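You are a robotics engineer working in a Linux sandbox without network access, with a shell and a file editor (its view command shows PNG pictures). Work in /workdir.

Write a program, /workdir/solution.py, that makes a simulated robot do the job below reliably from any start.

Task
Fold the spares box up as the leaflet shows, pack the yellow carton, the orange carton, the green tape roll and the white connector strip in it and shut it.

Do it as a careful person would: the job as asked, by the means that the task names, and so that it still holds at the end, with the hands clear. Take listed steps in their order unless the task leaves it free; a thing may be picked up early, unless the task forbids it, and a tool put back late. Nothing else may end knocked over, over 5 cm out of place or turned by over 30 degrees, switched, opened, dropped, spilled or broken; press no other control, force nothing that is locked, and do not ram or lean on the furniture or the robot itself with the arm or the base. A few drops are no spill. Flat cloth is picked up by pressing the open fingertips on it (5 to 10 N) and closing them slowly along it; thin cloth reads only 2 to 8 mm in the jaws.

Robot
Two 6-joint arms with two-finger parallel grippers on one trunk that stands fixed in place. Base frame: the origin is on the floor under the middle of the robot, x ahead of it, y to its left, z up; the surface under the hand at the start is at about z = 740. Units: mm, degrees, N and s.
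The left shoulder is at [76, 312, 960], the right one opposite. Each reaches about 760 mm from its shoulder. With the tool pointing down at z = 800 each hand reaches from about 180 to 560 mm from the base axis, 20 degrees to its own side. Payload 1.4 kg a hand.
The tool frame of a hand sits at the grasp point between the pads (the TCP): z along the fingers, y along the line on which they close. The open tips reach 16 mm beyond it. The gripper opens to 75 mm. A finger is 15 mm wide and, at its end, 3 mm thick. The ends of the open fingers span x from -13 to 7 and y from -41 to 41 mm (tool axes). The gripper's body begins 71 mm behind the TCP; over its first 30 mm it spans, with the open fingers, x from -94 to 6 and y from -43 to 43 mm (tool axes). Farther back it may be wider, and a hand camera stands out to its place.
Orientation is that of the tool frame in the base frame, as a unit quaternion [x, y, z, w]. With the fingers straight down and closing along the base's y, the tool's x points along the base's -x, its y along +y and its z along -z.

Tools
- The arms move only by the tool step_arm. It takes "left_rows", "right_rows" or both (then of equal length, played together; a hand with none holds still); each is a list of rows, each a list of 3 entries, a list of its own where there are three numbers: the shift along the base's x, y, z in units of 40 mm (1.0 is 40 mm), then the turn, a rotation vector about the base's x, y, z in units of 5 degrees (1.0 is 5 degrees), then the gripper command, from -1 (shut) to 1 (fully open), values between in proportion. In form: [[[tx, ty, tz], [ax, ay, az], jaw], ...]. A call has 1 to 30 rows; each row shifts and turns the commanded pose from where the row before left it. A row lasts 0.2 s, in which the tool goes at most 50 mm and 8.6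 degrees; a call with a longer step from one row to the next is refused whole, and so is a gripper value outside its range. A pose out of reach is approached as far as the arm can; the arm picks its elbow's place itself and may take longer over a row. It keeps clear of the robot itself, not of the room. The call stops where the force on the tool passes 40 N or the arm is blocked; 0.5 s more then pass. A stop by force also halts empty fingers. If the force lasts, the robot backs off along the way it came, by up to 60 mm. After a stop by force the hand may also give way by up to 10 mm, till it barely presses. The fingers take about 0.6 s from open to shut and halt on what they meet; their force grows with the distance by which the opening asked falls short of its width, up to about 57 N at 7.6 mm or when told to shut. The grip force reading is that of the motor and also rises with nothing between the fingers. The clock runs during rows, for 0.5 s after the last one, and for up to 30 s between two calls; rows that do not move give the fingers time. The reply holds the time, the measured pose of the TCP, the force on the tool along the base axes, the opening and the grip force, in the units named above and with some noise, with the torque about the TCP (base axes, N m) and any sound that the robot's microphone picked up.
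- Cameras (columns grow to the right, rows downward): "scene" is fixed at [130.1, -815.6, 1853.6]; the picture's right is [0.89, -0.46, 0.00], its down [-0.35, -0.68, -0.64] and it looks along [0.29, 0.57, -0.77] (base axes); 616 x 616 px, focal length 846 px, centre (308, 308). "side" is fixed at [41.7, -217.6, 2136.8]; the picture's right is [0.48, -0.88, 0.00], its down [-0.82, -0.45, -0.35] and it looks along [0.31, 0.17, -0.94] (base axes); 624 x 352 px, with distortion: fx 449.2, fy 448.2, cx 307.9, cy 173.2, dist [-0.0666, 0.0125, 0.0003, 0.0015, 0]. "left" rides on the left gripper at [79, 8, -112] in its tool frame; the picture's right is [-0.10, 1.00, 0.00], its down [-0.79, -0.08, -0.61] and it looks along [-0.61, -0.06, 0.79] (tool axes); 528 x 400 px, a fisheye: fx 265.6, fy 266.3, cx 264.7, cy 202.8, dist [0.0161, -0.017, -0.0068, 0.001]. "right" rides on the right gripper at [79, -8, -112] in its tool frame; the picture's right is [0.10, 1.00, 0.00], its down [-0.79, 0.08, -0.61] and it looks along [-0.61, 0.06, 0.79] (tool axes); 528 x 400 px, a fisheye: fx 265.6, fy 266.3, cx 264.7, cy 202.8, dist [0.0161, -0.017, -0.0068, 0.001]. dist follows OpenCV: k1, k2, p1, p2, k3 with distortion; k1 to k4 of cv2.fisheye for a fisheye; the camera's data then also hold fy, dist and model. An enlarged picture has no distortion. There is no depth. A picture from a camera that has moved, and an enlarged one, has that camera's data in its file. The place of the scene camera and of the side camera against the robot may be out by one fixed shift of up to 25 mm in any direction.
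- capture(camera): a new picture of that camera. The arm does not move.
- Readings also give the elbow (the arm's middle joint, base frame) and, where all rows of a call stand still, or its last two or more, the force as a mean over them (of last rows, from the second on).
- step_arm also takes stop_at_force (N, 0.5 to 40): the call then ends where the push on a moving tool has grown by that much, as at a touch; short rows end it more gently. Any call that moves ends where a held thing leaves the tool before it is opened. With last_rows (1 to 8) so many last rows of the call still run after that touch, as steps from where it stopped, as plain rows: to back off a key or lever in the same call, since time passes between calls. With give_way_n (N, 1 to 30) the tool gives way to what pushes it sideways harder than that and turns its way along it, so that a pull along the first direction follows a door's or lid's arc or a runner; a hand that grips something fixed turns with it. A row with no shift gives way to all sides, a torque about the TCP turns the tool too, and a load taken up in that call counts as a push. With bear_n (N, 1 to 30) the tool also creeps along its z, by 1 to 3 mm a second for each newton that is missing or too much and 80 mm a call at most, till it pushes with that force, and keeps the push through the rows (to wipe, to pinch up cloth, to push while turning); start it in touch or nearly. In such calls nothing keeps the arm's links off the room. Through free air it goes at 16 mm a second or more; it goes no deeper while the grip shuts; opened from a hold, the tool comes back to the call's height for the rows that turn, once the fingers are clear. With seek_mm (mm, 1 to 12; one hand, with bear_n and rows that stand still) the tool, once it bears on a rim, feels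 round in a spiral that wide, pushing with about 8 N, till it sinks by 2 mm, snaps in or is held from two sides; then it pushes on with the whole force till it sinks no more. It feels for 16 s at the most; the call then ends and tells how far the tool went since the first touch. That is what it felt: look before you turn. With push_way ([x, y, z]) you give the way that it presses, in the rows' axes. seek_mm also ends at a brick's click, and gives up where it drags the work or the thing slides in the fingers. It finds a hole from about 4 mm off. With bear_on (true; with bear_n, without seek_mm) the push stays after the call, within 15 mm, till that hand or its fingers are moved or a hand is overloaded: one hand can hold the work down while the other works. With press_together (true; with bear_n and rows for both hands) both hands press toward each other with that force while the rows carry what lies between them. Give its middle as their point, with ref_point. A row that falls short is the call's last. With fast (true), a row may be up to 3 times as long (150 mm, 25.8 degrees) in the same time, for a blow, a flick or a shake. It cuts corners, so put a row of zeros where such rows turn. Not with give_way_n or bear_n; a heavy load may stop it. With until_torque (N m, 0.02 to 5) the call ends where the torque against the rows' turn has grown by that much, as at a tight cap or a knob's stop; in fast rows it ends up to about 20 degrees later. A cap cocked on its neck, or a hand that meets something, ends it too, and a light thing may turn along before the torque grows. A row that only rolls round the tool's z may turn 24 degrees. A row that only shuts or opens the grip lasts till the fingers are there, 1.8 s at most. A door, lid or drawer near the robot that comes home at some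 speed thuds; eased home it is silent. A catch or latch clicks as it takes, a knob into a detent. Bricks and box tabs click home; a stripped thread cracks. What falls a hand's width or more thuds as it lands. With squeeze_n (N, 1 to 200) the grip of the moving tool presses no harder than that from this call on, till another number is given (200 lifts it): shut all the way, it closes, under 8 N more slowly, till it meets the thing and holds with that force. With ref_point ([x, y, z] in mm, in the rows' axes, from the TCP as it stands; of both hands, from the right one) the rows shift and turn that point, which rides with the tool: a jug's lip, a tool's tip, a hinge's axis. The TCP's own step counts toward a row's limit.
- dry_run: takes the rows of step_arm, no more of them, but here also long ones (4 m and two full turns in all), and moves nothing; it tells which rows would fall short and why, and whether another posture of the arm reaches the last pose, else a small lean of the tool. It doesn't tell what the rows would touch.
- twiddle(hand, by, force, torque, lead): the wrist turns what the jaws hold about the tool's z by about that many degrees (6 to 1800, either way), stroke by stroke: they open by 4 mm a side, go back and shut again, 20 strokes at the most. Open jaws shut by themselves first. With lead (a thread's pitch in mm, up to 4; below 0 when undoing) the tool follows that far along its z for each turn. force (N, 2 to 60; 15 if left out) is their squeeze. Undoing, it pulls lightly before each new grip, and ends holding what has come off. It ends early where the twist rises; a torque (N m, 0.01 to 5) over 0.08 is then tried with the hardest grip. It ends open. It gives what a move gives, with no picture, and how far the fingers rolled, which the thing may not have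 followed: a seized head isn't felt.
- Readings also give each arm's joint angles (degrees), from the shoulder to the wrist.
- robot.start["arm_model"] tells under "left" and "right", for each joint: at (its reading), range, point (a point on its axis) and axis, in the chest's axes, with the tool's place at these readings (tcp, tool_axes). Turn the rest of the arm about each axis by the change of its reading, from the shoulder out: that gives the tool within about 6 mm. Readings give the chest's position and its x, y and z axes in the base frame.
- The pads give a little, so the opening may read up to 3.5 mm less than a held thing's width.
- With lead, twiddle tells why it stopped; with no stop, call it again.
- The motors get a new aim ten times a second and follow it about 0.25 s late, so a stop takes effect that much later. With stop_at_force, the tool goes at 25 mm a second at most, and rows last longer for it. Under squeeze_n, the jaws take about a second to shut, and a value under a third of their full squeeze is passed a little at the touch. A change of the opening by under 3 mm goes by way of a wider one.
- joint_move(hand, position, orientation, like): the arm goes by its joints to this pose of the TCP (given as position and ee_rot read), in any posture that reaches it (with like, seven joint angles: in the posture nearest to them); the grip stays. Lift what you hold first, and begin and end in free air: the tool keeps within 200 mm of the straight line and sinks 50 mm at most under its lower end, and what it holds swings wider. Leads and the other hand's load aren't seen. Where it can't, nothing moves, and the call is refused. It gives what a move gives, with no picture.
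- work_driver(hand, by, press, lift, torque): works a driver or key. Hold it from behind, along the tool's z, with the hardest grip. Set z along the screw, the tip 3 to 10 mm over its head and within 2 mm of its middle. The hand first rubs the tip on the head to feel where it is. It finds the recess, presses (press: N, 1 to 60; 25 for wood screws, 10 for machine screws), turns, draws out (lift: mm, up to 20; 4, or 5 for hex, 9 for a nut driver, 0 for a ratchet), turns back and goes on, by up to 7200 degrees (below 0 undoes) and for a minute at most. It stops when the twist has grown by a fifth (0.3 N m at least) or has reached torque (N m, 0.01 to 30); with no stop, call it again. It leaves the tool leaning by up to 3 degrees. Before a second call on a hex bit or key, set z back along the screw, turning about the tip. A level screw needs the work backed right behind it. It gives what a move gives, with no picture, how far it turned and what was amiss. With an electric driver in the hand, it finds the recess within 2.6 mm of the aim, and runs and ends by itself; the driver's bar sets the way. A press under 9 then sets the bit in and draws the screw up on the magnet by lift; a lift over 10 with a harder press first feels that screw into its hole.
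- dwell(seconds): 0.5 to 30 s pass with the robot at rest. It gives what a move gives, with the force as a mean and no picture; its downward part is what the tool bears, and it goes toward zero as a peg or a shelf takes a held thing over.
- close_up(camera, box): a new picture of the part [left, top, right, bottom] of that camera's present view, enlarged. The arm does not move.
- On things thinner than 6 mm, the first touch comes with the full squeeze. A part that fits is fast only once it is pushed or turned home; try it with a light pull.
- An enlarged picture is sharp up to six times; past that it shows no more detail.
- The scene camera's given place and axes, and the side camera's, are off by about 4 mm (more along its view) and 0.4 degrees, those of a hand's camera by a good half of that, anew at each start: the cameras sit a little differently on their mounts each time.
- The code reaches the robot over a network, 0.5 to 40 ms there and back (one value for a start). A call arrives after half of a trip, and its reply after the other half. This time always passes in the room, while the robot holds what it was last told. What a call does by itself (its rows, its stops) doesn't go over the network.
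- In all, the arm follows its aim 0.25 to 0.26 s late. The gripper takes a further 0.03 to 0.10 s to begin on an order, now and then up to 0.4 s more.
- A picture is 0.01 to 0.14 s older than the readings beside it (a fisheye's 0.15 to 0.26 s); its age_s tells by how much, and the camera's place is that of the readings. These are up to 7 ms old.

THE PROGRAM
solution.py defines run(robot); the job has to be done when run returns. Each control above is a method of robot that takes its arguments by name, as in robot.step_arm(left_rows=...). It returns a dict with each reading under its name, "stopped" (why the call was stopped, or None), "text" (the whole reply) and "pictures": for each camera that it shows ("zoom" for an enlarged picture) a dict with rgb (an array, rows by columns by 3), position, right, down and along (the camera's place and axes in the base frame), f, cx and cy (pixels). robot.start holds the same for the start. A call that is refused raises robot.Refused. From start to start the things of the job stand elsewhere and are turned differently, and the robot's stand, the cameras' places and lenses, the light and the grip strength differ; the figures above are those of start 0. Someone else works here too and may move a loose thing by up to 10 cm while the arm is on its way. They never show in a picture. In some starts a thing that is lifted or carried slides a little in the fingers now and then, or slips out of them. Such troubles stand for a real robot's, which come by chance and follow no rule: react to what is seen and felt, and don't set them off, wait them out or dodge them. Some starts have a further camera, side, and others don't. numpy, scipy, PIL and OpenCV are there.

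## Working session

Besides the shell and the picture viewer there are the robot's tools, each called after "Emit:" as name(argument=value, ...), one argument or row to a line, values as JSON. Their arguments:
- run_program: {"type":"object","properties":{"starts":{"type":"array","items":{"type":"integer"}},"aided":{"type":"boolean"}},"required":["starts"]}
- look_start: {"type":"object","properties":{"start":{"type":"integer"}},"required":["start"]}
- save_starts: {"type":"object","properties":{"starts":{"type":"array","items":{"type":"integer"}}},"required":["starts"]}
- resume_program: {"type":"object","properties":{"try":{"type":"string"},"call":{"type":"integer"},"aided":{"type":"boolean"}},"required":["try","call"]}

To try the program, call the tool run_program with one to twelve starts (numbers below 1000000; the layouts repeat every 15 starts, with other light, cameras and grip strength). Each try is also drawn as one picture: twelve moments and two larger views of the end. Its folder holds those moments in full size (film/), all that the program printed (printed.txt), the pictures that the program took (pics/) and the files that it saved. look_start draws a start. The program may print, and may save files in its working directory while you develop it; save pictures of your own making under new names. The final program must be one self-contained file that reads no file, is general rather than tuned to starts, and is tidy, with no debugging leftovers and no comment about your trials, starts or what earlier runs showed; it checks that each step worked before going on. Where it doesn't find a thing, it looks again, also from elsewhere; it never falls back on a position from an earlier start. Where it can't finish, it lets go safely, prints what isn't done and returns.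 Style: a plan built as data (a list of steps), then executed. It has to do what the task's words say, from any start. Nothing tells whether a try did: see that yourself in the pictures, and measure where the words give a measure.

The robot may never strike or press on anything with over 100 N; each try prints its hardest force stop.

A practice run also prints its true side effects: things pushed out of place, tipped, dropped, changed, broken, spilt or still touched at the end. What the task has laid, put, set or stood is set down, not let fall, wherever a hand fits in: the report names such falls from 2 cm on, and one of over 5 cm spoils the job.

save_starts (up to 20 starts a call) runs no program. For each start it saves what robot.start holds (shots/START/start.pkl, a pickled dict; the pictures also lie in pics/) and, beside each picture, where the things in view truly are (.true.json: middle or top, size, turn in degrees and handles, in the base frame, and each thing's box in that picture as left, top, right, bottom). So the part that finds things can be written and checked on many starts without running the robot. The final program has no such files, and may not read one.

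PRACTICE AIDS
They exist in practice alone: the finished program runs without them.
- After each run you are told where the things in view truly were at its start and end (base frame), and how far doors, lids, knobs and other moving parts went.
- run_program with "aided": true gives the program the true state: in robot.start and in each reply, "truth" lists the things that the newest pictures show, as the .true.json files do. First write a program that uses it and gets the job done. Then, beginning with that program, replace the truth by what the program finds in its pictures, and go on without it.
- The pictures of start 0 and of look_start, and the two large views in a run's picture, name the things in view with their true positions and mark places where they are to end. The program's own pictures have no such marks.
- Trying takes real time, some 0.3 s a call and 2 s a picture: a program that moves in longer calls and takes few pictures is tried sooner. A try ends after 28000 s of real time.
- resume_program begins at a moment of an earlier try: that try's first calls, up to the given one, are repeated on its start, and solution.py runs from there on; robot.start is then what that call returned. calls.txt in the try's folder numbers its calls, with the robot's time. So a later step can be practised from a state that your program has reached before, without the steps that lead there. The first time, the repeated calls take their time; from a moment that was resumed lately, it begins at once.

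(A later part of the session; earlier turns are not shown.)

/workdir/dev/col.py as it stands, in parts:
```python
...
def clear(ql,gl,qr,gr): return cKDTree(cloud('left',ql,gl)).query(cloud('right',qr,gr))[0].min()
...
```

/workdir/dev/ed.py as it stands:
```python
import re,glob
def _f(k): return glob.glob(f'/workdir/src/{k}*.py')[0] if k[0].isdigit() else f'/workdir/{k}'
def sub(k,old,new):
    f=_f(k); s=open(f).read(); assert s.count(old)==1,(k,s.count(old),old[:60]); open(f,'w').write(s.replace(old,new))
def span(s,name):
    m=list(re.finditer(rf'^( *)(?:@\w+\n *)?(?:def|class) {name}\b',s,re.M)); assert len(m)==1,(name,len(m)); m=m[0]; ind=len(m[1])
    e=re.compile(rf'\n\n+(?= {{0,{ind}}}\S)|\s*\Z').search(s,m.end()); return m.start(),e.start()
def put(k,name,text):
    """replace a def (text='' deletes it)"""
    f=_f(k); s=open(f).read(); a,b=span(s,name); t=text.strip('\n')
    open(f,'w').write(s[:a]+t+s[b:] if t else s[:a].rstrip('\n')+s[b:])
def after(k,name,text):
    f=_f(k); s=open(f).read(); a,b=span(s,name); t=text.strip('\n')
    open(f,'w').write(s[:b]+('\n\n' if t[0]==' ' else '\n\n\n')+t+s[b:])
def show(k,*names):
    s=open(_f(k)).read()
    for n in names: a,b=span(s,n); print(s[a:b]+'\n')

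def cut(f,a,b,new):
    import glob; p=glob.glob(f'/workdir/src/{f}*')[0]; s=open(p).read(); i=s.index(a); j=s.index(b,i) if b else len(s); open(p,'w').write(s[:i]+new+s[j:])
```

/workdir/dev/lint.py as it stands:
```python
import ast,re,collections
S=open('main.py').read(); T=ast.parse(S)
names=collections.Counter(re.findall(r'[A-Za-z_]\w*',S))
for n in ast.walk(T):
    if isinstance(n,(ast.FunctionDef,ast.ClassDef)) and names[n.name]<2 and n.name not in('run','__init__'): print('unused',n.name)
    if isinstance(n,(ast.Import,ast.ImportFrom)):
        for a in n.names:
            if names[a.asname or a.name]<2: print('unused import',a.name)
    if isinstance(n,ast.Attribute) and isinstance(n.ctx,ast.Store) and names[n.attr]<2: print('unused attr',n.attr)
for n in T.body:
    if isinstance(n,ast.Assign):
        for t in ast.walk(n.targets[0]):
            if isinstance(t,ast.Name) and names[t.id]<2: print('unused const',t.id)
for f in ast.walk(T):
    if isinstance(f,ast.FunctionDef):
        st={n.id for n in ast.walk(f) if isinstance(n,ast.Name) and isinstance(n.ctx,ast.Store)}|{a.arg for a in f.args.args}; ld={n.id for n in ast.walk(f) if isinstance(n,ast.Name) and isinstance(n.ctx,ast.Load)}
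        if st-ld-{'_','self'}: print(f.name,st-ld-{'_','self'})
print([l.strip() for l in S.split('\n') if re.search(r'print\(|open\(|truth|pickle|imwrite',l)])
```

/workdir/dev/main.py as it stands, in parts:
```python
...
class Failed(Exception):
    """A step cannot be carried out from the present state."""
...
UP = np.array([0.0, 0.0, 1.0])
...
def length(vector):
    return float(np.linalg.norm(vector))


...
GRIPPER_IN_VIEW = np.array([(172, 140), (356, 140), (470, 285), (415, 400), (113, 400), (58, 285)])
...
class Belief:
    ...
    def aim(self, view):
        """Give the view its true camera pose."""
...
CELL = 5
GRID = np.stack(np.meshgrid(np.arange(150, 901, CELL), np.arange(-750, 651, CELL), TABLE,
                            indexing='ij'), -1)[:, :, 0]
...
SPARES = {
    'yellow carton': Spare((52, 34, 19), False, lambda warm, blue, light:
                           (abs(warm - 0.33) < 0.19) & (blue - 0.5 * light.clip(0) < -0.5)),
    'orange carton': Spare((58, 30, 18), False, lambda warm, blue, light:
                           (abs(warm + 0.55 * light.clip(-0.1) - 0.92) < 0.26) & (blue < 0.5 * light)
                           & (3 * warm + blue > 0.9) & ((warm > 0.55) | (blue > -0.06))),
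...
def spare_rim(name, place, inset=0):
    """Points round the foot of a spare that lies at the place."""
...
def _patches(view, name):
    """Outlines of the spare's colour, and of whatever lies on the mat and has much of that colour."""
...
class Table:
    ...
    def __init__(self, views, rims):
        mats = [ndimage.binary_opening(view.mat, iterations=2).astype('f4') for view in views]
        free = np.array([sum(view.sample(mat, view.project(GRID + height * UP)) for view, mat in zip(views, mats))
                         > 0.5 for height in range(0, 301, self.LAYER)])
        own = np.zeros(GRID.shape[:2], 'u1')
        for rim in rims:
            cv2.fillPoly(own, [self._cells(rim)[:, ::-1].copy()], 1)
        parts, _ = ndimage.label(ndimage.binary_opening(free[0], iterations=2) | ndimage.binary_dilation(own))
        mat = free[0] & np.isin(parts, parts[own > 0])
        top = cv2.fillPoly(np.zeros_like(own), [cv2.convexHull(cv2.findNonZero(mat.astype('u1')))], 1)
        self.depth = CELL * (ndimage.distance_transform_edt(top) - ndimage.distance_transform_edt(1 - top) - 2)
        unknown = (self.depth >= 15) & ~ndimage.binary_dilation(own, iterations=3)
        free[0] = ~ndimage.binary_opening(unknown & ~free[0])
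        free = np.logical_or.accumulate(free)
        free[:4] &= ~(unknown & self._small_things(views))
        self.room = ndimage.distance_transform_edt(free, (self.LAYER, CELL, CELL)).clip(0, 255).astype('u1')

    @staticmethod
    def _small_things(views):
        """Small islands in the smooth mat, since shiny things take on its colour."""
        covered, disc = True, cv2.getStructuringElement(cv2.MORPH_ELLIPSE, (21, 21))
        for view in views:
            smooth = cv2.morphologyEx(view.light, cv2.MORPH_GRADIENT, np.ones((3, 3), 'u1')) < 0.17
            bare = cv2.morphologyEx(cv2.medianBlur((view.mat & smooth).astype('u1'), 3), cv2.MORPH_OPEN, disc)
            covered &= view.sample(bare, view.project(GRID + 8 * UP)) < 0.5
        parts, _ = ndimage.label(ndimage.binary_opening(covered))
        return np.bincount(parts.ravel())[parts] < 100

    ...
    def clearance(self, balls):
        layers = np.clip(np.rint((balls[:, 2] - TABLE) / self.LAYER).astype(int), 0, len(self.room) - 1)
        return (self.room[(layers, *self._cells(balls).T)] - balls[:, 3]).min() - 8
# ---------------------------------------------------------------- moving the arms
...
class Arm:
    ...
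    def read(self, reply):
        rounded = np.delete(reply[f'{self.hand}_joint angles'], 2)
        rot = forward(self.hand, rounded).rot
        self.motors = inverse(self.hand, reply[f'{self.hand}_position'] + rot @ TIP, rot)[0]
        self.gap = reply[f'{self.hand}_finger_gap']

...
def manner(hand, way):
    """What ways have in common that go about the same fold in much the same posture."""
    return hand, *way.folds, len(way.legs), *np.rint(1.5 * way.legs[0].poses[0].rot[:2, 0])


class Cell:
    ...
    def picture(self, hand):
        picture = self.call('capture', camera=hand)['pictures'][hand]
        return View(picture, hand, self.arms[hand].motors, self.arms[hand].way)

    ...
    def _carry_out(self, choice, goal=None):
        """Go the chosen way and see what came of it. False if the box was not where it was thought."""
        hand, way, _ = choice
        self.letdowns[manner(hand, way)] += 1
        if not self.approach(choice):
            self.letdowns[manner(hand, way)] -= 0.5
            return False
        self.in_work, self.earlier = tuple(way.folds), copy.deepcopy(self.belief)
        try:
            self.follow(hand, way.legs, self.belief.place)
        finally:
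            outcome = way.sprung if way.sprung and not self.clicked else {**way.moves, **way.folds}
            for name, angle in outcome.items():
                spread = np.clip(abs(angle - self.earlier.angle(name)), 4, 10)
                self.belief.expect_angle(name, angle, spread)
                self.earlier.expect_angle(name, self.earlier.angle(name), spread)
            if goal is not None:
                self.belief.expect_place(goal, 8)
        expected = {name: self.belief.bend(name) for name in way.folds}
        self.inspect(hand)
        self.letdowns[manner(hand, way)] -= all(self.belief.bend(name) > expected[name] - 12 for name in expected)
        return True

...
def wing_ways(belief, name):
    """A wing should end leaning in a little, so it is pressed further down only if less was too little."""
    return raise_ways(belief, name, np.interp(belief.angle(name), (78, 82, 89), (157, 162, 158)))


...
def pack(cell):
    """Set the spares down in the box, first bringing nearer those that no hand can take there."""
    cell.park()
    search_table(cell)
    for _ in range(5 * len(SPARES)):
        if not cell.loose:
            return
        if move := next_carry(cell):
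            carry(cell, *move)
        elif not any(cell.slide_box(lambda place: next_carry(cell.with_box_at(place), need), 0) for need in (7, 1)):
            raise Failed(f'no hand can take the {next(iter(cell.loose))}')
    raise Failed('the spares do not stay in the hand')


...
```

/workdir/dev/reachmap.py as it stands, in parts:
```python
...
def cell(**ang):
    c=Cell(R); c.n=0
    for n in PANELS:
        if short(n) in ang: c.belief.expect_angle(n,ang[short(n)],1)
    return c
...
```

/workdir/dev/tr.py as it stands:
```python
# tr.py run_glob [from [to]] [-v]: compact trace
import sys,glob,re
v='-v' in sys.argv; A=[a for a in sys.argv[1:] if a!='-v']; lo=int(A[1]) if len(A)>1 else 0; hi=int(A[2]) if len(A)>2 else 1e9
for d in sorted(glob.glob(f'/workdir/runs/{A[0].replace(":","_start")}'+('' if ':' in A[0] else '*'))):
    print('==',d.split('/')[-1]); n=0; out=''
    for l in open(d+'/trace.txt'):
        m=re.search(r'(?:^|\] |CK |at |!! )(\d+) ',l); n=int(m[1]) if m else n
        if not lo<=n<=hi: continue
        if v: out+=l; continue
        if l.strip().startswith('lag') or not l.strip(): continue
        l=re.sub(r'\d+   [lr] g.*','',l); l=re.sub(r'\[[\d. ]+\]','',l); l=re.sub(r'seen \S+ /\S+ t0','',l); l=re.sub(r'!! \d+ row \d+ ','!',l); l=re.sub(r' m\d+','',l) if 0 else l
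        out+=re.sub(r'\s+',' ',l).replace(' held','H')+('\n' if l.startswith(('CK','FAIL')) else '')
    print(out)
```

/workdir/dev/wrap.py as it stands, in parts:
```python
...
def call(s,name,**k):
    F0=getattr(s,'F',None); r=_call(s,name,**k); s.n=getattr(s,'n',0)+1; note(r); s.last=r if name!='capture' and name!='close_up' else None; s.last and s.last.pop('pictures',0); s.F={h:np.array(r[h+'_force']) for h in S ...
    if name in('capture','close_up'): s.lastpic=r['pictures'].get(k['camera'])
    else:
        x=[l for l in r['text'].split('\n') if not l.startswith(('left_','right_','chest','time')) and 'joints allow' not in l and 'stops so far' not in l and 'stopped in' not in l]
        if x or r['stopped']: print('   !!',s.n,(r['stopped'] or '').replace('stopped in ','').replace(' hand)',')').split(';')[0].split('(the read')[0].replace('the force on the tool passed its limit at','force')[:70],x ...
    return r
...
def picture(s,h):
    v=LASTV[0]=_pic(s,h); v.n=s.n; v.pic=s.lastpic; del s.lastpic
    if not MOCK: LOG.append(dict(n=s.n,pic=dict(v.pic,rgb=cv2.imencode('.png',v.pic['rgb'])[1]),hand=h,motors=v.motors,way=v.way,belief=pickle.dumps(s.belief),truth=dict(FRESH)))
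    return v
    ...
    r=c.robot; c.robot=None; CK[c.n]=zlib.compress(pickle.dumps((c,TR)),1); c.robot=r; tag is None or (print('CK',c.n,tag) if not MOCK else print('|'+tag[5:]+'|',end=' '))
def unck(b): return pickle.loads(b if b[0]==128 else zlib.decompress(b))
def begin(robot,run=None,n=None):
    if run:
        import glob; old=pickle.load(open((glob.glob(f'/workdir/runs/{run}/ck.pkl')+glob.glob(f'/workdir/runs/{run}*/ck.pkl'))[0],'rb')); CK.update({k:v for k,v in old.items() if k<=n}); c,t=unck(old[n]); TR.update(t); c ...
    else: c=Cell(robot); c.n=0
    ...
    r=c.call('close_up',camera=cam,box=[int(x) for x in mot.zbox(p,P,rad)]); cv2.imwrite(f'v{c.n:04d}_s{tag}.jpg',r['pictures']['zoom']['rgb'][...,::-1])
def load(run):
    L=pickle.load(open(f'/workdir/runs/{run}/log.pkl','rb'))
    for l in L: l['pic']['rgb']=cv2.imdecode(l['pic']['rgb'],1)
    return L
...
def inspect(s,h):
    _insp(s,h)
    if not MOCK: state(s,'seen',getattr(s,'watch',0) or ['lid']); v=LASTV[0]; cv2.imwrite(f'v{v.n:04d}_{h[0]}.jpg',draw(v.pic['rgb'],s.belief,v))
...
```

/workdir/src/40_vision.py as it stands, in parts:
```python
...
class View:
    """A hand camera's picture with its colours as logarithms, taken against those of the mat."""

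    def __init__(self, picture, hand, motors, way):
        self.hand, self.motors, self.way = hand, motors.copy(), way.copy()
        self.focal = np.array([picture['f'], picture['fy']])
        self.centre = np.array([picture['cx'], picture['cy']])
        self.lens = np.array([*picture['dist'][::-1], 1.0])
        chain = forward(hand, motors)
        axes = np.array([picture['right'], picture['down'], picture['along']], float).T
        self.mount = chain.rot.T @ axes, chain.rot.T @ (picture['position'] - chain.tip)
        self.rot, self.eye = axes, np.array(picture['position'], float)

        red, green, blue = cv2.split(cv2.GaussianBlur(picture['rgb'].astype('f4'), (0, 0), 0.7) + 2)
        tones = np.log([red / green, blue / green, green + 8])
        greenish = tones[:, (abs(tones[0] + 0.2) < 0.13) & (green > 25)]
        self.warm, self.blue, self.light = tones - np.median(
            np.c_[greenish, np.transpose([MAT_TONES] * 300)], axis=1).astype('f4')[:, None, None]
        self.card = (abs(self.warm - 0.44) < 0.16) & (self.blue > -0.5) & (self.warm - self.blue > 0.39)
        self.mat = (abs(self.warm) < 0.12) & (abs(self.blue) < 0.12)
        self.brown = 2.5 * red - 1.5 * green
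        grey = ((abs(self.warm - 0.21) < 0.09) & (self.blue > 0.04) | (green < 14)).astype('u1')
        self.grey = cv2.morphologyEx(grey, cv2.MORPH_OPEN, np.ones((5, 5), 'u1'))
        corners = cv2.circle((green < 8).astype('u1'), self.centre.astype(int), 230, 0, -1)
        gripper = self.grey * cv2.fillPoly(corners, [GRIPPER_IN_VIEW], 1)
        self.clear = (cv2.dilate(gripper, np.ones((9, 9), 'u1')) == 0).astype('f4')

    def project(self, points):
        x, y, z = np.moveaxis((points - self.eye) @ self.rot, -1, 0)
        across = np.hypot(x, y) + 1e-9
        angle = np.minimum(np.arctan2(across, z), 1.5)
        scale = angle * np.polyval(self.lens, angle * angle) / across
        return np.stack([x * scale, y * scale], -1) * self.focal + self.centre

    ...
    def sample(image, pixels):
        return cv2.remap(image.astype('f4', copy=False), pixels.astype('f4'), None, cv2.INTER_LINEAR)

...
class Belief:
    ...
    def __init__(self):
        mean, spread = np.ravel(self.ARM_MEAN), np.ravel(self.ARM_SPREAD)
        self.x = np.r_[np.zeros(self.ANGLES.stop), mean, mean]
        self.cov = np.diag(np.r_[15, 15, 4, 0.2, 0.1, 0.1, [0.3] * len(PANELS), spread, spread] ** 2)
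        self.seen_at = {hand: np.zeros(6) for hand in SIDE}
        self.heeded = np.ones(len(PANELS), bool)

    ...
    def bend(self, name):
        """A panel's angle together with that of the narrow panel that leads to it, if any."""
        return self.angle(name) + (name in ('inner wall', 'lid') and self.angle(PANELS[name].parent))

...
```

View /workdir/dev/a.png

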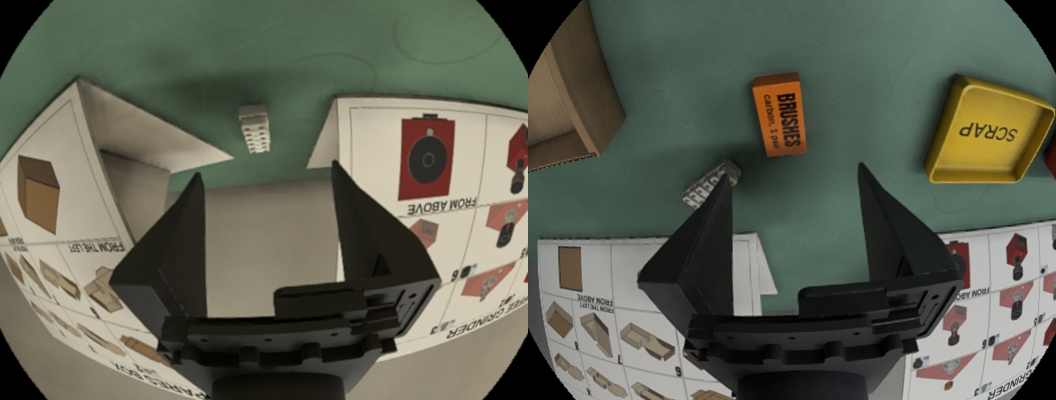

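```bash
cd /workdir/dev; export OMP_NUM_THREADS=1 OPENBLAS_NUM_THREADS=1; cat > t.py <<'EOF'
from wrap import *
import os; os.chdir('/tmp')
W='white connector strip'; ims=[]
for r,n in (('125_start213',518),('125_start212',535)):
    c,tr=unck(pickle.load(open(f'/workdir/runs/{r}/ck.pkl','rb'))[n])
    h=(c.table.room==0).sum(0); im=cv2.applyColorMap((np.sqrt(h/31)*255).astype('u1'),cv2.COLORMAP_JET); im[h==0]=60; im[(c.table.depth<0)&(h==0)]=0
    im=cv2.resize(im,None,fx=4,fy=4,interpolation=0)
    for k,p in c.loose.items():
        cv2.polylines(im,[np.rint(((spare_rim(k,p)[:,:2]-GRID[0,0,:2])/CELL+.5)*4).astype('i4')[:,::-1].copy()],True,(255,255,255))
    j=int((-150-GRID[0,0,1])/CELL*4); ims.append(im[:,j:j+520][::-1,::-1])
cv2.imwrite('/workdir/dev/a.png',np.hstack(ims))
L={l['n']:l for l in load('125_start212')}; l=L[646]
v=View(l['pic'],l['hand'],l['motors'],l['way']); B=pickle.loads(l['belief']); B.aim(v)
print('truth px',v.project(np.array([742,197,748.])))
sp=SPARES[W]; cells=v.project(GRID+8.5*UP)
for contour in main._patches(v,W):
    hull=cv2.convexHull(contour); m=hull[:,0].mean(0)
    if length(m-(255,128))<30:
        filled = cv2.fillPoly(np.zeros(v.mat.shape, 'u1'), [hull], 1); covered = GRID[v.sample(filled, cells) > 0.5, :2].astype('f4')
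        round_it = cv2.dilate(filled, np.ones((13, 13), 'u1')) > cv2.dilate(filled, np.ones((5, 5), 'u1'))
        print(cv2.boundingRect(hull),cv2.contourArea(hull),len(covered)*CELL**2/1200,(v.mat|v.card)[round_it].mean(),v.clear[round_it].mean(),covered.mean(0) if len(covered) else '')
print([(round(float(v.warm[y,252]),2),round(float(v.blue[y,252]),2),round(float(v.light[y,252]),2)) for y in range(98,156,5)])
EOF
python3 t.py; cat /tmp/ev_*.txt
```

```text
truth px [276.8 128.5]
(238, 104, 33, 33) 888.0 1.0208333333333333 0.8353658536585366 0.79268295 [726.  181.2]
(238, 104, 33, 33) 888.0 1.0208333333333333 0.8353658536585366 0.79268295 [726.  181.2]
(238, 104, 33, 33) 888.0 1.0208333333333333 0.8353658536585366 0.79268295 [726.  181.2]
(239, 104, 31, 49) 1146.5 1.5416666666666667 1.0 0.8359375 [744.1 180.9]
[(0.01, -0.03, -0.49), (0.05, -0.01, -0.66), (0.25, 0.06, -0.29), (0.25, 0.06, -0.14), (0.25, 0.03, -0.21), (0.25, 0.04, 0.0), (0.24, 0.09, 0.37), (0.24, 0.11, 0.53), (0.25, 0.09, 0.48), (0.25, 0.07, 0.37), (0.26, 0.03, 0.24), (0.14, 0.0, 0.08)]
```

View /workdir/dev/a.png

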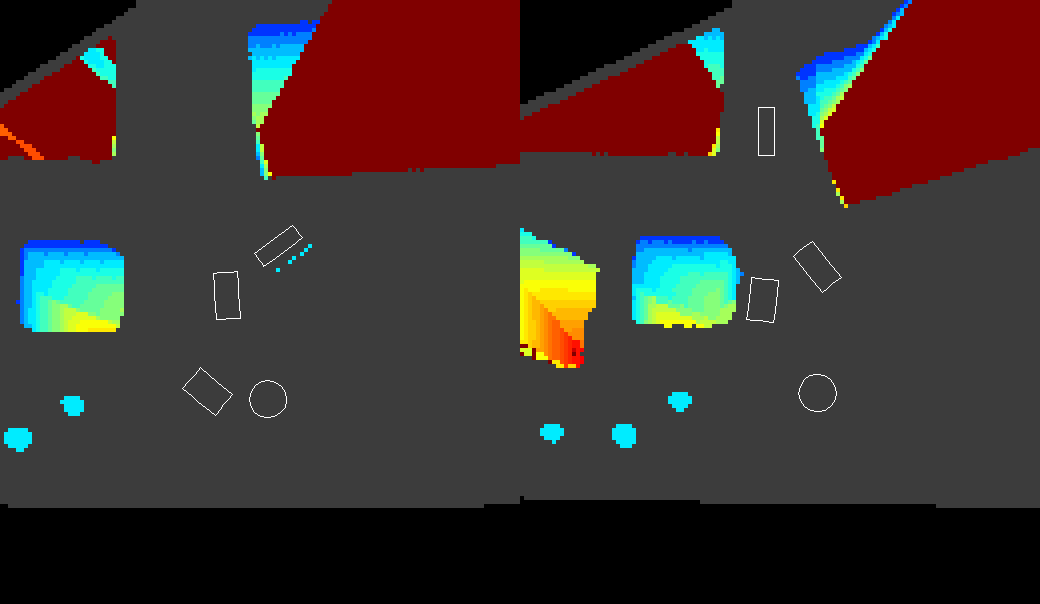

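```bash
cd /workdir/dev; export OMP_NUM_THREADS=1 OPENBLAS_NUM_THREADS=1; python3 - <<'EOF'
from ed import *
sub('40',"def __init__(self, picture, hand, motors, way):","def __init__(self, picture, hand, motors, way, gap):")
sub('40',"""        gripper = self.grey * cv2.fillPoly(corners, [GRIPPER_IN_VIEW], 1)
""","""        gripper = self.grey * cv2.fillPoly(corners, [GRIPPER_IN_VIEW], 1)
        gripper[:265, 264 - int(0.6 * gap):264 + int(0.6 * gap)] = 0
""")
sub('60',"""        picture = self.call('capture', camera=hand)['pictures'][hand]
        return View(picture, hand, self.arms[hand].motors, self.arms[hand].way)""",
"""        arm, picture = self.arms[hand], self.call('capture', camera=hand)['pictures'][hand]
        return View(picture, hand, arm.motors, arm.way, arm.gap)""")
sub('45',"self._small_things(views))","self._small_things(views, own))")
sub('45',"def _small_things(views):","def _small_things(views, own):")
sub('45',"return np.bincount(parts.ravel())[parts] < 100","return (np.bincount(parts.ravel())[parts] < 100) & ~np.isin(parts, parts[own > 0])")
sub('45',"""astype('u1')

    @staticmethod
    def _small""","""astype('u1')
        self.berth = 8  # how far to keep from all that

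    @staticmethod
    def _small""")
sub('45',".min() - 8",".min() - self.berth")
sub('80',"""            raise Failed(f'no hand can take the {next(iter(cell.loose))}')
""","""            cell.table.berth = max(cell.table.berth - 4, -2)
            raise Failed(f'no hand can take the {next(iter(cell.loose))}')
""")
s=open('wrap.py').read()
s=s.replace("way=v.way,belief","way=v.way,gap=s.arms[h].gap,belief")
s=s.replace("def load(run):","def mkview(l): return View(l['pic'],l['hand'],l['motors'],l['way'],l.get('gap',0))\ndef load(run):")
open('wrap.py','w').write(s)
EOF
grep -n "View(" *.py | grep -v '^main' | cut -c1-140; for s in 222 224 212 219; do python3 tr.py 125:$s | awk '/step 6/{f=1;next} f{print} /step 7/{exit}' | cut -c1-700; done; cat /tmp/ev_*.txt
```

```text
ev.py:12:        l['pic']['rgb']=cv2.imdecode(l['pic']['rgb'],1); v=M.View(l['pic'],l['hand'],l['motors'],l['way']); B=pickle.loads(l['belie
maps.py:8:    V=[View(l['pic'],l['hand'],l['motors'],l['way']) for l in load(run)[:10]]
miss.py:11:        v=View(l['pic'],l['hand'],l['motors'],l['way']); B=pickle.loads(l['belief']); B.aim(v)
mock.py:27:        V=[View(l['pic'],l['hand'],l['motors'],l['way']) for l in load(os.path.basename(run))[:10]]; W.MOCK.clear(); c.belief=fin
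sp.py:14:        v=View(l['pic'],l['hand'],l['motors'],l['way']); B.aim(v)
st.py:9:    V=[View(l['pic'],l['hand'],l['motors'],l['way']) for l in L]
t.py:13:v=View(l['pic'],l['hand'],l['motors'],l['way']); B=pickle.loads(l['belief']); B.aim(v)
vt.py:16:    v=View(l['pic'],l['hand'],l['motors'],l['way']); t=time.time(); ok=B.update(v,loose); sup=B.support(v); T.append(time.time()-t)
wrap.py:66:def mkview(l): return View(l['pic'],l['hand'],l['motors'],l['way'],l.get('gap',0))
[l llw m76] 323 llw=1/0 [l llw m80] 340 llw=-1/0 [l llw m74] 358 llw=-1/0 [l llw m76] 375 llw=11/12 [l llw m111] 392 llw=20/22 [l llw m301] 404 llw=48/50 [l llw m457H] 425 llw=72/? [l llw m459H] 440 llw=81/? [r llw m457H] 467 llw=95/94 [r slide 378,-132,-9 m20]  NOFIT 479 479 l=0/? [l rlw m166] 495 rlw=31/33 FAILED at 495 the right lid wing does not stay folded 
501 rlw=31/? [l rlw m258] 520 rlw=62/63 [l rlw m471H] 539 rlw=91/? CK 539 step 7 
[r slide 443,-265,0 m20] 313 l=0/? [r llw m76] 330 llw=13/12 [r llw m305] 342 llw=49/50 [l llw m457H] 360 llw=80/? [l llw m454H] 376 llw=89/? [l llw m441H] 392 llw=89/? [l llw m441H] 408 llw=89/? [l llw m440H] 424 llw=89/? [l llw m441H] 441 llw=89/? [l llw m440H] 457 llw=89/? [l llw m440H] 473 llw=89/? FAILED at 473 the left lid wing does not stay folded 
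479 llw=89/? [r llw m452H] 501 llw=93/92 [r slide 440,-263,9 m20] 514 l=0/? [r rlw m166] 533 rlw=30/30 [r rlw m255] 551 rlw=55/58 [l rlw m449H] 569 rlw=92/? CK 569 step 7 
[r slide 475,-235,12 m20] 336 l=0/? [r llw m76] 352 llw=12/12 [l llw m305] !(left): theH thing left the tool  369 llw=13/10 [r llw m303] 383 llw=40/41 [l llw m356] 396 llw=67/67 [r llw m457H] 417 llw=96/98 [r slide 473,-235,27 m20]  NOFIT 429 429 l=0/? [r rlw m168] 448 rlw=15/13 [r rlw m212] 467 rlw=35/40 [l rlw m460] 481 rlw=90/91 CK 481 step 7 
[r llw m76] 338 llw=9/13 [r llw m102] 356 llw=20/23 [r llw m299] 368 llw=52/54 [r llw m449H] 392 llw=93/93 [r slide 399,-332,-2 m16]  NOFIT 405  NOFIT 405 405 l=0/? [r rlw m166] !(right): force 40 N  424 rlw=30/33 [r rlw m255] 442 rlw=62/64 [r rlw m435H] 462 rlw=85/85 [r rlw m457H] 478 rlw=92/93 CK 478 step 7 
```

```bash
cd /workdir/dev; export OMP_NUM_THREADS=1 OPENBLAS_NUM_THREADS=1; sed -i "s/View(l\['pic'\],l\['hand'\],l\['motors'\],l\['way'\])/mkview(l)/" maps.py miss.py mock.py sp.py st.py vt.py; python3 - <<'EOF'
from ed import *
sub('60',"""        expected = {name: self.belief.bend(name) for name in way.folds}
        self.inspect(hand)
        self.letdowns[manner(hand, way)] -= all(self.belief.bend(name) > expected[name] - 12 for name in expected)""",
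"""        enough = {name: max(self.belief.bend(name) - 12, self.earlier.bend(name) + 2) for name in way.folds}
        self.inspect(hand)
        self.letdowns[manner(hand, way)] -= all(self.belief.bend(name) > enough[name] for name in enough)""")
sub('70',"(157, 162, 158)","(157, 162, 159)")
s=open('wrap.py').read()
s=s.replace("def unck(b): return pickle.loads(b if b[0]==128 else zlib.decompress(b))","def unck(b):\n    r=pickle.loads(b if b[0]==128 else zlib.decompress(b))\n    if r[0].table and not hasattr(r[0].table,'berth'): r[0].table.berth=8\n    return r")
open('wrap.py','w').write(s)
EOF
./all.sh; python3 lint.py; cat /tmp/ev_*.txt
```

```text
2193 lines
remoteness {'_angle'}
['"""Move to the best of many random guesses, so that the fit starts near the truth."""', "print(f'Stopped because {reason}. Not done:', '; '.join(left.task for left in PLAN[number:]))", "print('The box is folded, packed and shut.')"]
```

Emit:
run_program(
  starts=[225,226,227,228,229,230,231,232,233,234,235,239],
  aided=true,
)

```text
start 225: the program ran to its end; ended at 1800 s after 766 calls; force stops 2, the hardest at 40 N; side effects: none; picture: runs/128_start225/film.png
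truly, at the start (base frame, mm): spares box middle [489.0, -187.0, 741.0], turned 19.0 degrees; yellow carton middle [335.0, 202.0, 749.0], turned -115.0 degrees; spares box inside top [488.0, -185.0, 743.0], turned 19.0 degrees; orange carton middle [475.0, 176.0, 749.0], turned -90.0 degrees; green tape roll middle [645.0, 43.0, 749.0], turned 128.0 degrees; white connector strip middle [571.0, 167.0, 748.0], turned -160.0 degrees; spares box left back ear middle [350.0, -124.0, 741.0], turned to 0.0 degrees (shut 90.0, open 0.0); spares box left lid wing middle [325.0, -22.0, 741.0], turned to 0.0 degrees (shut 90.0, open 0.0); spares box left side middle [385.0, -223.0, 741.0], turned to 0.0 degrees (shut 90.0, open 0.0); spares box back wall middle [454.0, -87.0, 741.0], turned to -0.0 degrees (shut 90.0, open 0.0); spares box lid middle [421.0, 8.0, 741.0], turned to 0.0 degrees (shut 90.0, open 0.0); brass thumb nut middle [355.0, 465.0, 747.0], turned -90.0 degrees; ring burr middle [355.0, 540.0, 752.0], turned -90.0 degrees; rusty burr middle [355.0, 375.0, 755.0], turned -90.0 degrees; spares box lid flap middle [390.0, 99.0, 741.0], turned to 0.0 degrees (shut 90.0, open 0.0); coffee grinder middle [495.0, 465.0, 808.0], turned -90.0 degrees
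truly, at the end (base frame, mm): spares box middle [397.0, -151.0, 741.0], turned 4.0 degrees; yellow carton middle [361.0, -193.0, 752.0], turned -175.0 degrees; spares box inside top [397.0, -149.0, 743.0], turned 4.0 degrees; orange carton middle [443.0, -176.0, 752.0], turned -85.0 degrees; green tape roll middle [401.0, -124.0, 752.0], turned 108.0 degrees; white connector strip middle [346.0, -117.0, 751.0], turned 94.0 degrees; rusty burr middle [355.0, 375.0, 755.0], turned -90.0 degrees; spares box left front ear middle [346.0, -233.0, 766.0], turned to 89.6 degrees (shut 90.0, open 0.0); spares box wall top middle [403.0, -229.0, 789.0], turned to 92.7 degrees (shut 90.0, open 0.0); new burr middle [400.0, 305.0, 755.0], turned -90.0 degrees; spares box front wall middle [403.0, -232.0, 766.0], turned to 89.4 degrees (shut 90.0, open 0.0); spares box inner wall middle [403.0, -225.0, 766.0], turned to 86.4 degrees (shut 90.0, open 0.0); brass thumb nut middle [355.0, 465.0, 747.0], turned -90.0 degrees; spares box lid flap middle [402.0, -221.0, 763.0], turned to 84.8 degrees (shut 90.0, open 0.0); spares box left side middle [311.0, -157.0, 766.0], turned to 89.7 degrees (shut 90.0, open 0.0); spares box left lid wing middle [315.0, -152.0, 768.0], turned to 90.5 degrees (shut 90.0, open 0.0)
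truly, parts that move: spares box left back ear turns from 90 (shut) to 0 (open) degrees: 0 at the start, -11.7 to 153.1 on the way, 89.4 at the end; spares box left lid wing turns from 90 (shut) to 0 (open) degrees: 0 at the start, 0 to 153.9 on the way, 90.5 at the end; spares box left side turns from 90 (shut) to 0 (open) degrees: 0 at the start, 0 to 141.6 on the way, 89.7 at the end; spares box back wall turns from 90 (shut) to 0 (open) degrees: -0 at the start, -2.2 to 90.9 on the way, 87.5 at the end; spares box lid turns from 90 (shut) to 0 (open) degrees: 0 at the start, -0.9 to 95 on the way, 94.9 at the end; spares box lid flap turns from 90 (shut) to 0 (open) degrees: 0 at the start, 0 to 127.3 on the way, 84.8 at the end; spares box left front ear turns from 90 (shut) to 0 (open) degrees: -0 at the start, -11.4 to 140.7 on the way, 89.6 at the end; spares box front wall turns from 90 (shut) to 0 (open) degrees: -0 at the start, -0.2 to 91.2 on the way, 89.4 at the end
['CK 766 step 12']

start 226: the program ran to its end; ended at 1682 s after 695 calls; force stops 0; side effects: none; picture: runs/128_start226/film.png
truly, at the start (base frame, mm): spares box middle [448.0, -332.0, 741.0], turned 18.0 degrees; yellow carton middle [675.0, 52.0, 749.0], turned -114.0 degrees; spares box inside top [448.0, -330.0, 743.0], turned 18.0 degrees; orange carton middle [428.0, 148.0, 749.0], turned -177.0 degrees; green tape roll middle [299.0, 195.0, 749.0], turned 113.0 degrees; white connector strip middle [532.0, -15.0, 748.0], turned 72.0 degrees; coffee grinder middle [445.0, 415.0, 808.0], turned -90.0 degrees; ring burr middle [305.0, 490.0, 752.0], turned -90.0 degrees; spares box back wall middle [416.0, -231.0, 741.0], turned to -0.0 degrees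 (shut 90.0, open 0.0); brass thumb nut middle [305.0, 415.0, 747.0], turned -90.0 degrees; spares box left back ear middle [311.0, -265.0, 741.0], turned to 0.0 degrees (shut 90.0, open 0.0); spares box left side middle [343.0, -366.0, 741.0], turned to 0.0 degrees (shut 90.0, open 0.0); hopper lid middle [420.0, 575.0, 754.0], turned -90.0 degrees; spares box lid middle [385.0, -135.0, 741.0], turned to 0.0 degrees (shut 90.0, open 0.0); spares box left lid wing middle [289.0, -163.0, 741.0], turned to 0.0 degrees (shut 90.0, open 0.0); rusty burr middle [305.0, 325.0, 755.0], turned -90.0 degrees
truly, at the end (base frame, mm): spares box middle [319.0, -198.0, 741.0], turned 1.0 degrees; yellow carton middle [349.0, -145.0, 752.0], turned 1.0 degrees; spares box inside top [319.0, -196.0, 743.0], turned 1.0 degrees; orange carton middle [350.0, -220.0, 752.0], turned 90.0 degrees; green tape roll middle [283.0, -155.0, 752.0], turned 119.0 degrees; white connector strip middle [291.0, -240.0, 751.0], turned 0.0 degrees; spares box wall top middle [320.0, -276.0, 789.0], turned to 93.0 degrees (shut 90.0, open 0.0); spares box front wall middle [320.0, -280.0, 766.0], turned to 89.4 degrees (shut 90.0, open 0.0); spares box left front ear middle [263.0, -277.0, 766.0], turned to 89.6 degrees (shut 90.0, open 0.0); spares box inner wall middle [320.0, -272.0, 766.0], turned to 86.2 degrees (shut 90.0, open 0.0); spares box lid flap middle [320.0, -268.0, 765.0], turned to 85.4 degrees (shut 90.0, open 0.0); rusty burr middle [305.0, 325.0, 755.0], turned -90.0 degrees; spares box right front ear middle [378.0, -275.0, 766.0], turned to 89.6 degrees (shut 90.0, open 0.0); spares box lid middle [319.0, -191.0, 787.0], turned to 94.3 degrees (shut 90.0, open 0.0); brass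 thumb nut middle [305.0, 415.0, 747.0], turned -90.0 degrees; new burr middle [350.0, 255.0, 755.0], turned -90.0 degrees
truly, parts that move: spares box back wall turns from 90 (shut) to 0 (open) degrees: -0 at the start, -0.8 to 90.8 on the way, 87.5 at the end; spares box left back ear turns from 90 (shut) to 0 (open) degrees: 0 at the start, -11.1 to 153.3 on the way, 89.4 at the end; spares box left side turns from 90 (shut) to 0 (open) degrees: 0 at the start, 0 to 141.4 on the way, 89.6 at the end; spares box lid turns from 90 (shut) to 0 (open) degrees: 0 at the start, -0.3 to 94.3 on the way, 94.3 at the end; spares box left lid wing turns from 90 (shut) to 0 (open) degrees: 0 at the start, 0 to 154.9 on the way, 91.4 at the end; spares box right back ear turns from 90 (shut) to 0 (open) degrees: 0 at the start, -10.6 to 152.4 on the way, 89.4 at the end; spares box left front ear turns from 90 (shut) to 0 (open) degrees: -0 at the start, -10.8 to 140.2 on the way, 89.6 at the end; spares box front wall turns from 90 (shut) to 0 (open) degrees: -0 at the start, -0.2 to 90.5 on the way, 89.4 at the end
['CK 695 step 12']

start 227: the program ran to its end; ended at 1892 s after 792 calls; force stops 0; side effects: none; picture: runs/128_start227/film.png
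truly, at the start (base frame, mm): spares box middle [483.0, -224.0, 741.0], turned -3.0 degrees; yellow carton middle [523.0, 201.0, 749.0], turned 176.0 degrees; spares box inside top [483.0, -223.0, 743.0], turned -3.0 degrees; orange carton middle [554.0, 128.0, 749.0], turned 44.0 degrees; green tape roll middle [410.0, 133.0, 749.0], turned 123.0 degrees; white connector strip middle [742.0, 197.0, 748.0], turned 1.0 degrees; spares box left side middle [372.0, -219.0, 741.0], turned to 0.0 degrees (shut 90.0, open 0.0); spares box left back ear middle [377.0, -114.0, 741.0], turned to 0.0 degrees (shut 90.0, open 0.0); new burr middle [400.0, 305.0, 755.0], turned -90.0 degrees; spares box left front ear middle [368.0, -326.0, 741.0], turned to -0.0 degrees (shut 90.0, open 0.0); spares box back wall middle [488.0, -119.0, 741.0], turned to -0.0 degrees (shut 90.0, open 0.0); rusty burr middle [355.0, 375.0, 755.0], turned -90.0 degrees; spares box left lid wing middle [392.0, -10.0, 741.0], turned to 0.0 degrees (shut 90.0, open 0.0); spares box lid flap middle [497.0, 78.0, 741.0], turned to 0.0 degrees (shut 90.0, open 0.0); spares box front wall middle [478.0, -330.0, 741.0], turned to -0.0 degrees (shut 90.0, open 0.0); spares box wall top middle [477.0, -357.0, 741.0], turned to -0.0 degrees (shut 90.0, open 0.0)
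truly, at the end (base frame, mm): spares box middle [394.0, -129.0, 741.0], turned 14.0 degrees; yellow carton middle [378.0, -164.0, 752.0], turned -166.0 degrees; spares box inside top [394.0, -127.0, 743.0], turned 14.0 degrees; orange carton middle [406.0, -74.0, 752.0], turned 13.0 degrees; green tape roll middle [435.0, -135.0, 752.0], turned 1.0 degrees; white connector strip middle [351.0, -114.0, 751.0], turned -76.0 degrees; rusty burr middle [355.0, 375.0, 755.0], turned -90.0 degrees; spares box left front ear middle [358.0, -219.0, 766.0], turned to 89.6 degrees (shut 90.0, open 0.0); spares box wall top middle [413.0, -205.0, 789.0], turned to 93.6 degrees (shut 90.0, open 0.0); new burr middle [400.0, 305.0, 755.0], turned -90.0 degrees; brass thumb nut middle [355.0, 465.0, 747.0], turned -90.0 degrees; spares box front wall middle [414.0, -208.0, 766.0], turned to 89.4 degrees (shut 90.0, open 0.0); spares box inner wall middle [412.0, -201.0, 765.0], turned to 85.5 degrees (shut 90.0, open 0.0); spares box lid flap middle [411.0, -197.0, 765.0], turned to 85.4 degrees (shut 90.0, open 0.0); spares box left side middle [310.0, -150.0, 766.0], turned to 89.7 degrees (shut 90.0, open 0.0); spares box left lid wing middle [317.0, -143.0, 769.0], turned to 102.2 degrees (shut 90.0, open 0.0)
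truly, parts that move: spares box left side turns from 90 (shut) to 0 (open) degrees: 0 at the start, 0 to 139.4 on the way, 89.7 at the end; spares box left back ear turns from 90 (shut) to 0 (open) degrees: 0 at the start, -7 to 151.6 on the way, 89.4 at the end; spares box left front ear turns from 90 (shut) to 0 (open) degrees: -0 at the start, -6.8 to 140.1 on the way, 89.6 at the end; spares box back wall turns from 90 (shut) to 0 (open) degrees: -0 at the start, -7.1 to 91 on the way, 87.5 at the end; spares box left lid wing turns from 90 (shut) to 0 (open) degrees: 0 at the start, 0 to 172 on the way, 102.2 at the end; spares box lid flap turns from 90 (shut) to 0 (open) degrees: 0 at the start, 0 to 124.3 on the way, 85.4 at the end; spares box front wall turns from 90 (shut) to 0 (open) degrees: -0 at the start, -0.2 to 90.5 on the way, 89.4 at the end; spares box wall top turns from 90 (shut) to 0 (open) degrees: -0 at the start, -0.9 to 96.9 on the way, 93.6 at the end
['CK 792 step 12']

start 228: the program ran to its end; ended at 1637 s after 679 calls; force stops 0; side effects: none; picture: runs/128_start228/film.png
truly, at the start (base frame, mm): spares box middle [499.0, -97.0, 741.0], turned 148.0 degrees; yellow carton middle [412.0, 240.0, 749.0], turned 50.0 degrees; spares box inside top [499.0, -98.0, 743.0], turned 148.0 degrees; orange carton middle [530.0, 209.0, 749.0], turned 5.0 degrees; green tape roll middle [404.0, 168.0, 749.0], turned -93.0 degrees; white connector strip middle [597.0, 140.0, 748.0], turned 124.0 degrees; spares box right back ear middle [350.0, -128.0, 741.0], turned to 0.0 degrees (shut 90.0, open 0.0); spares box right side middle [405.0, -39.0, 741.0], turned to 0.0 degrees (shut 90.0, open 0.0); spares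 box right lid wing middle [304.0, -222.0, 741.0], turned to 0.0 degrees (shut 90.0, open 0.0); spares box back wall middle [444.0, -187.0, 741.0], turned to -0.0 degrees (shut 90.0, open 0.0); spares box right front ear middle [462.0, 53.0, 741.0], turned to -0.0 degrees (shut 90.0, open 0.0); new burr middle [400.0, 405.0, 755.0], turned -90.0 degrees; spares box lid middle [391.0, -272.0, 741.0], turned to 0.0 degrees (shut 90.0, open 0.0); spares box front wall middle [555.0, -6.0, 741.0], turned to -0.0 degrees (shut 90.0, open 0.0); scrap tray middle [540.0, 400.0, 751.0], turned -90.0 degrees; spares box wall top middle [569.0, 17.0, 741.0], turned to -0.0 degrees (shut 90.0, open 0.0)
truly, at the end (base frame, mm): spares box middle [401.0, 6.0, 741.0], turned -174.0 degrees; yellow carton middle [358.0, 27.0, 752.0], turned -84.0 degrees; orange carton middle [425.0, 46.0, 752.0], turned 5.0 degrees; green tape roll middle [374.0, -39.0, 752.0], turned -53.0 degrees; new burr middle [400.0, 405.0, 755.0], turned -90.0 degrees; rusty burr middle [355.0, 475.0, 755.0], turned -90.0 degrees; brass thumb nut middle [355.0, 565.0, 747.0], turned -90.0 degrees; spares box wall top middle [393.0, 85.0, 789.0], turned to 92.4 degrees (shut 90.0, open 0.0); scrap tray middle [540.0, 400.0, 751.0], turned -90.0 degrees; spares box right back ear middle [350.0, -77.0, 765.0], turned to 89.4 degrees (shut 90.0, open 0.0); spares box front wall middle [393.0, 88.0, 766.0], turned to 89.4 degrees (shut 90.0, open 0.0); spares box inner wall middle [394.0, 81.0, 766.0], turned to 86.7 degrees (shut 90.0, open 0.0); coffee grinder middle [495.0, 565.0, 808.0], turned -90.0 degrees; spares box back wall middle [409.0, -76.0, 766.0], turned to 87.5 degrees (shut 90.0, open 0.0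); spares box lid flap middle [394.0, 76.0, 763.0], turned to 84.7 degrees (shut 90.0, open 0.0); spares box left front ear middle [450.0, 90.0, 766.0], turned to 89.6 degrees (shut 90.0, open 0.0)
truly, parts that move: spares box right back ear turns from 90 (shut) to 0 (open) degrees: 0 at the start, -9.3 to 153.2 on the way, 89.4 at the end; spares box right side turns from 90 (shut) to 0 (open) degrees: 0 at the start, 0 to 140.5 on the way, 90.3 at the end; spares box right lid wing turns from 90 (shut) to 0 (open) degrees: 0 at the start, 0 to 156.5 on the way, 92.2 at the end; spares box back wall turns from 90 (shut) to 0 (open) degrees: -0 at the start, -2.6 to 90.9 on the way, 87.5 at the end; spares box right front ear turns from 90 (shut) to 0 (open) degrees: -0 at the start, -9 to 139.7 on the way, 89.6 at the end; spares box lid turns from 90 (shut) to 0 (open) degrees: 0 at the start, -0.3 to 95 on the way, 94.9 at the end; spares box front wall turns from 90 (shut) to 0 (open) degrees: -0 at the start, -3.4 to 90.6 on the way, 89.4 at the end; spares box wall top turns from 90 (shut) to 0 (open) degrees: -0 at the start, -1.4 to 96.6 on the way, 92.4 at the end
['CK 679 step 12']

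start 229: the program ran to its end; ended at 1696 s after 733 calls; force stops 0; side effects: none; picture: runs/128_start229/film.png
truly, at the start (base frame, mm): spares box middle [515.0, -170.0, 741.0], turned 167.0 degrees; yellow carton middle [491.0, 222.0, 749.0], turned 39.0 degrees; spares box inside top [515.0, -172.0, 743.0], turned 167.0 degrees; orange carton middle [463.0, 66.0, 749.0], turned -63.0 degrees; green tape roll middle [603.0, 177.0, 749.0], turned 12.0 degrees; white connector strip middle [623.0, 52.0, 748.0], turned 62.0 degrees; spares box right side middle [408.0, -145.0, 741.0], turned to 0.0 degrees (shut 90.0, open 0.0); spares box right front ear middle [433.0, -40.0, 741.0], turned to -0.0 degrees (shut 90.0, open 0.0); spares box right back ear middle [384.0, -247.0, 741.0], turned to 0.0 degrees (shut 90.0, open 0.0); new burr middle [450.0, 355.0, 755.0], turned -90.0 degrees; spares box front wall middle [540.0, -67.0, 741.0], turned to -0.0 degrees (shut 90.0, open 0.0); rusty burr middle [405.0, 425.0, 755.0], turned -90.0 degrees; spares box back wall middle [491.0, -273.0, 741.0], turned to -0.0 degrees (shut 90.0, open 0.0); spares box right lid wing middle [369.0, -351.0, 741.0], turned to 0.0 degrees (shut 90.0, open 0.0); spares box wall top middle [546.0, -41.0, 741.0], turned to -0.0 degrees (shut 90.0, open 0.0); spares box inner wall middle [552.0, -14.0, 741.0], turned to 0.0 degrees (shut 90.0, open 0.0)
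truly, at the end (base frame, mm): spares box middle [458.0, 75.0, 741.0], turned -177.0 degrees; yellow carton middle [414.0, 96.0, 752.0], turned -85.0 degrees; spares box inside top [458.0, 73.0, 743.0], turned -177.0 degrees; orange carton middle [482.0, 113.0, 752.0], turned 5.0 degrees; green tape roll middle [424.0, 29.0, 752.0], turned 123.0 degrees; white connector strip middle [517.0, 54.0, 751.0], turned 94.0 degrees; rusty burr middle [405.0, 425.0, 755.0], turned -90.0 degrees; new burr middle [450.0, 355.0, 755.0], turned -90.0 degrees; spares box wall top middle [454.0, 153.0, 790.0], turned to 87.7 degrees (shut 90.0, open 0.0); brass thumb nut middle [405.0, 515.0, 747.0], turned -90.0 degrees; spares box front wall middle [454.0, 157.0, 766.0], turned to 89.4 degrees (shut 90.0, open 0.0); spares box inner wall middle [454.0, 149.0, 766.0], turned to 91.4 degrees (shut 90.0, open 0.0); spares box lid flap middle [454.0, 145.0, 763.0], turned to 84.8 degrees (shut 90.0, open 0.0); spares box left front ear middle [511.0, 156.0, 766.0], turned to 89.6 degrees (shut 90.0, open 0.0); spares box right side middle [372.0, 70.0, 766.0], turned to 89.7 degrees (shut 90.0, open 0.0); spares box right lid wing middle [376.0, 66.0, 768.0], turned to 89.8 degrees (shut 90.0, open 0.0)
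truly, parts that move: spares box right side turns from 90 (shut) to 0 (open) degrees: 0 at the start, 0 to 137.3 on the way, 89.7 at the end; spares box right front ear turns from 90 (shut) to 0 (open) degrees: -0 at the start, -3.8 to 140.3 on the way, 89.6 at the end; spares box right back ear turns from 90 (shut) to 0 (open) degrees: 0 at the start, -4 to 153 on the way, 89.5 at the end; spares box front wall turns from 90 (shut) to 0 (open) degrees: -0 at the start, -6.3 to 90.5 on the way, 89.4 at the end; spares box back wall turns from 90 (shut) to 0 (open) degrees: -0 at the start, -1.2 to 90.8 on the way, 87.5 at the end; spares box right lid wing turns from 90 (shut) to 0 (open) degrees: 0 at the start, 0 to 151.9 on the way, 89.8 at the end; spares box wall top turns from 90 (shut) to 0 (open) degrees: -0 at the start, -2.2 to 94.9 on the way, 87.7 at the end; spares box inner wall turns from 90 (shut) to 0 (open) degrees: 0 at the start, 0 to 111.6 on the way, 91.4 at the end
['CK 733 step 12']

start 230: the program ran to its end; ended at 2016 s after 876 calls; force stops 1, the hardest at 40 N; side effects: none; picture: runs/128_start230/film.png
truly, at the start (base frame, mm): spares box middle [470.0, -282.0, 741.0], turned -6.0 degrees; yellow carton middle [394.0, 245.0, 749.0], turned -91.0 degrees; spares box inside top [471.0, -280.0, 743.0], turned -6.0 degrees; orange carton middle [607.0, 140.0, 749.0], turned 73.0 degrees; green tape roll middle [311.0, 117.0, 749.0], turned -114.0 degrees; white connector strip middle [508.0, 228.0, 748.0], turned 36.0 degrees; spares box left back ear middle [372.0, -165.0, 741.0], turned to 0.0 degrees (shut 90.0, open 0.0); spares box left lid wing middle [393.0, -63.0, 741.0], turned to 0.0 degrees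 (shut 90.0, open 0.0); spares box left side middle [360.0, -270.0, 741.0], turned to 0.0 degrees (shut 90.0, open 0.0); rusty burr middle [355.0, 425.0, 755.0], turned -90.0 degrees; spares box back wall middle [482.0, -177.0, 741.0], turned to -0.0 degrees (shut 90.0, open 0.0); spares box lid middle [493.0, -77.0, 741.0], turned to 0.0 degrees (shut 90.0, open 0.0); brass thumb nut middle [355.0, 515.0, 747.0], turned -90.0 degrees; ring burr middle [355.0, 590.0, 752.0], turned -90.0 degrees; new burr middle [400.0, 355.0, 755.0], turned -90.0 degrees; spares box lid flap middle [503.0, 19.0, 741.0], turned to 0.0 degrees (shut 90.0, open 0.0)
truly, at the end (base frame, mm): spares box middle [398.0, -143.0, 741.0], turned 15.0 degrees; yellow carton middle [345.0, -113.0, 752.0], turned -74.0 degrees; spares box inside top [398.0, -141.0, 743.0], turned 15.0 degrees; orange carton middle [405.0, -85.0, 752.0], turned -165.0 degrees; green tape roll middle [366.0, -175.0, 752.0], turned -172.0 degrees; white connector strip middle [449.0, -155.0, 751.0], turned 105.0 degrees; spares box left front ear middle [363.0, -233.0, 766.0], turned to 89.6 degrees (shut 90.0, open 0.0); spares box wall top middle [419.0, -218.0, 789.0], turned to 92.2 degrees (shut 90.0, open 0.0); rusty burr middle [355.0, 425.0, 755.0], turned -90.0 degrees; new burr middle [400.0, 355.0, 755.0], turned -90.0 degrees; spares box front wall middle [419.0, -222.0, 766.0], turned to 89.4 degrees (shut 90.0, open 0.0); spares box inner wall middle [418.0, -215.0, 766.0], turned to 87.0 degrees (shut 90.0, open 0.0); spares box left side middle [315.0, -165.0, 766.0], turned to 89.7 degrees (shut 90.0, open 0.0); spares box lid flap middle [416.0, -210.0, 763.0], turned to 84.8 degrees (shut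 90.0, open 0.0); spares box left lid wing middle [319.0, -159.0, 768.0], turned to 92.9 degrees (shut 90.0, open 0.0); spares box lid middle [397.0, -136.0, 786.0], turned to 94.9 degrees (shut 90.0, open 0.0)
truly, parts that move: spares box left back ear turns from 90 (shut) to 0 (open) degrees: 0 at the start, -1.3 to 153.3 on the way, 89.4 at the end; spares box left lid wing turns from 90 (shut) to 0 (open) degrees: 0 at the start, -0.4 to 156.7 on the way, 92.9 at the end; spares box left side turns from 90 (shut) to 0 (open) degrees: 0 at the start, 0 to 135.3 on the way, 89.7 at the end; spares box back wall turns from 90 (shut) to 0 (open) degrees: -0 at the start, -4 to 90.8 on the way, 87.5 at the end; spares box lid turns from 90 (shut) to 0 (open) degrees: 0 at the start, -1.3 to 95 on the way, 94.9 at the end; spares box lid flap turns from 90 (shut) to 0 (open) degrees: 0 at the start, 0 to 134.7 on the way, 84.8 at the end; spares box left front ear turns from 90 (shut) to 0 (open) degrees: -0 at the start, -1.2 to 139.9 on the way, 89.6 at the end; spares box front wall turns from 90 (shut) to 0 (open) degrees: -0 at the start, -0.2 to 90.7 on the way, 89.4 at the end
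['CK 876 step 12']
FAILED at 128 the right hand met too much force
FAILED at 506 the right lid wing does not stay folded

start 231: the program ran to its end; ended at 1744 s after 735 calls; force stops 2, the hardest at 40 N; side effects: none; picture: runs/128_start231/film.png
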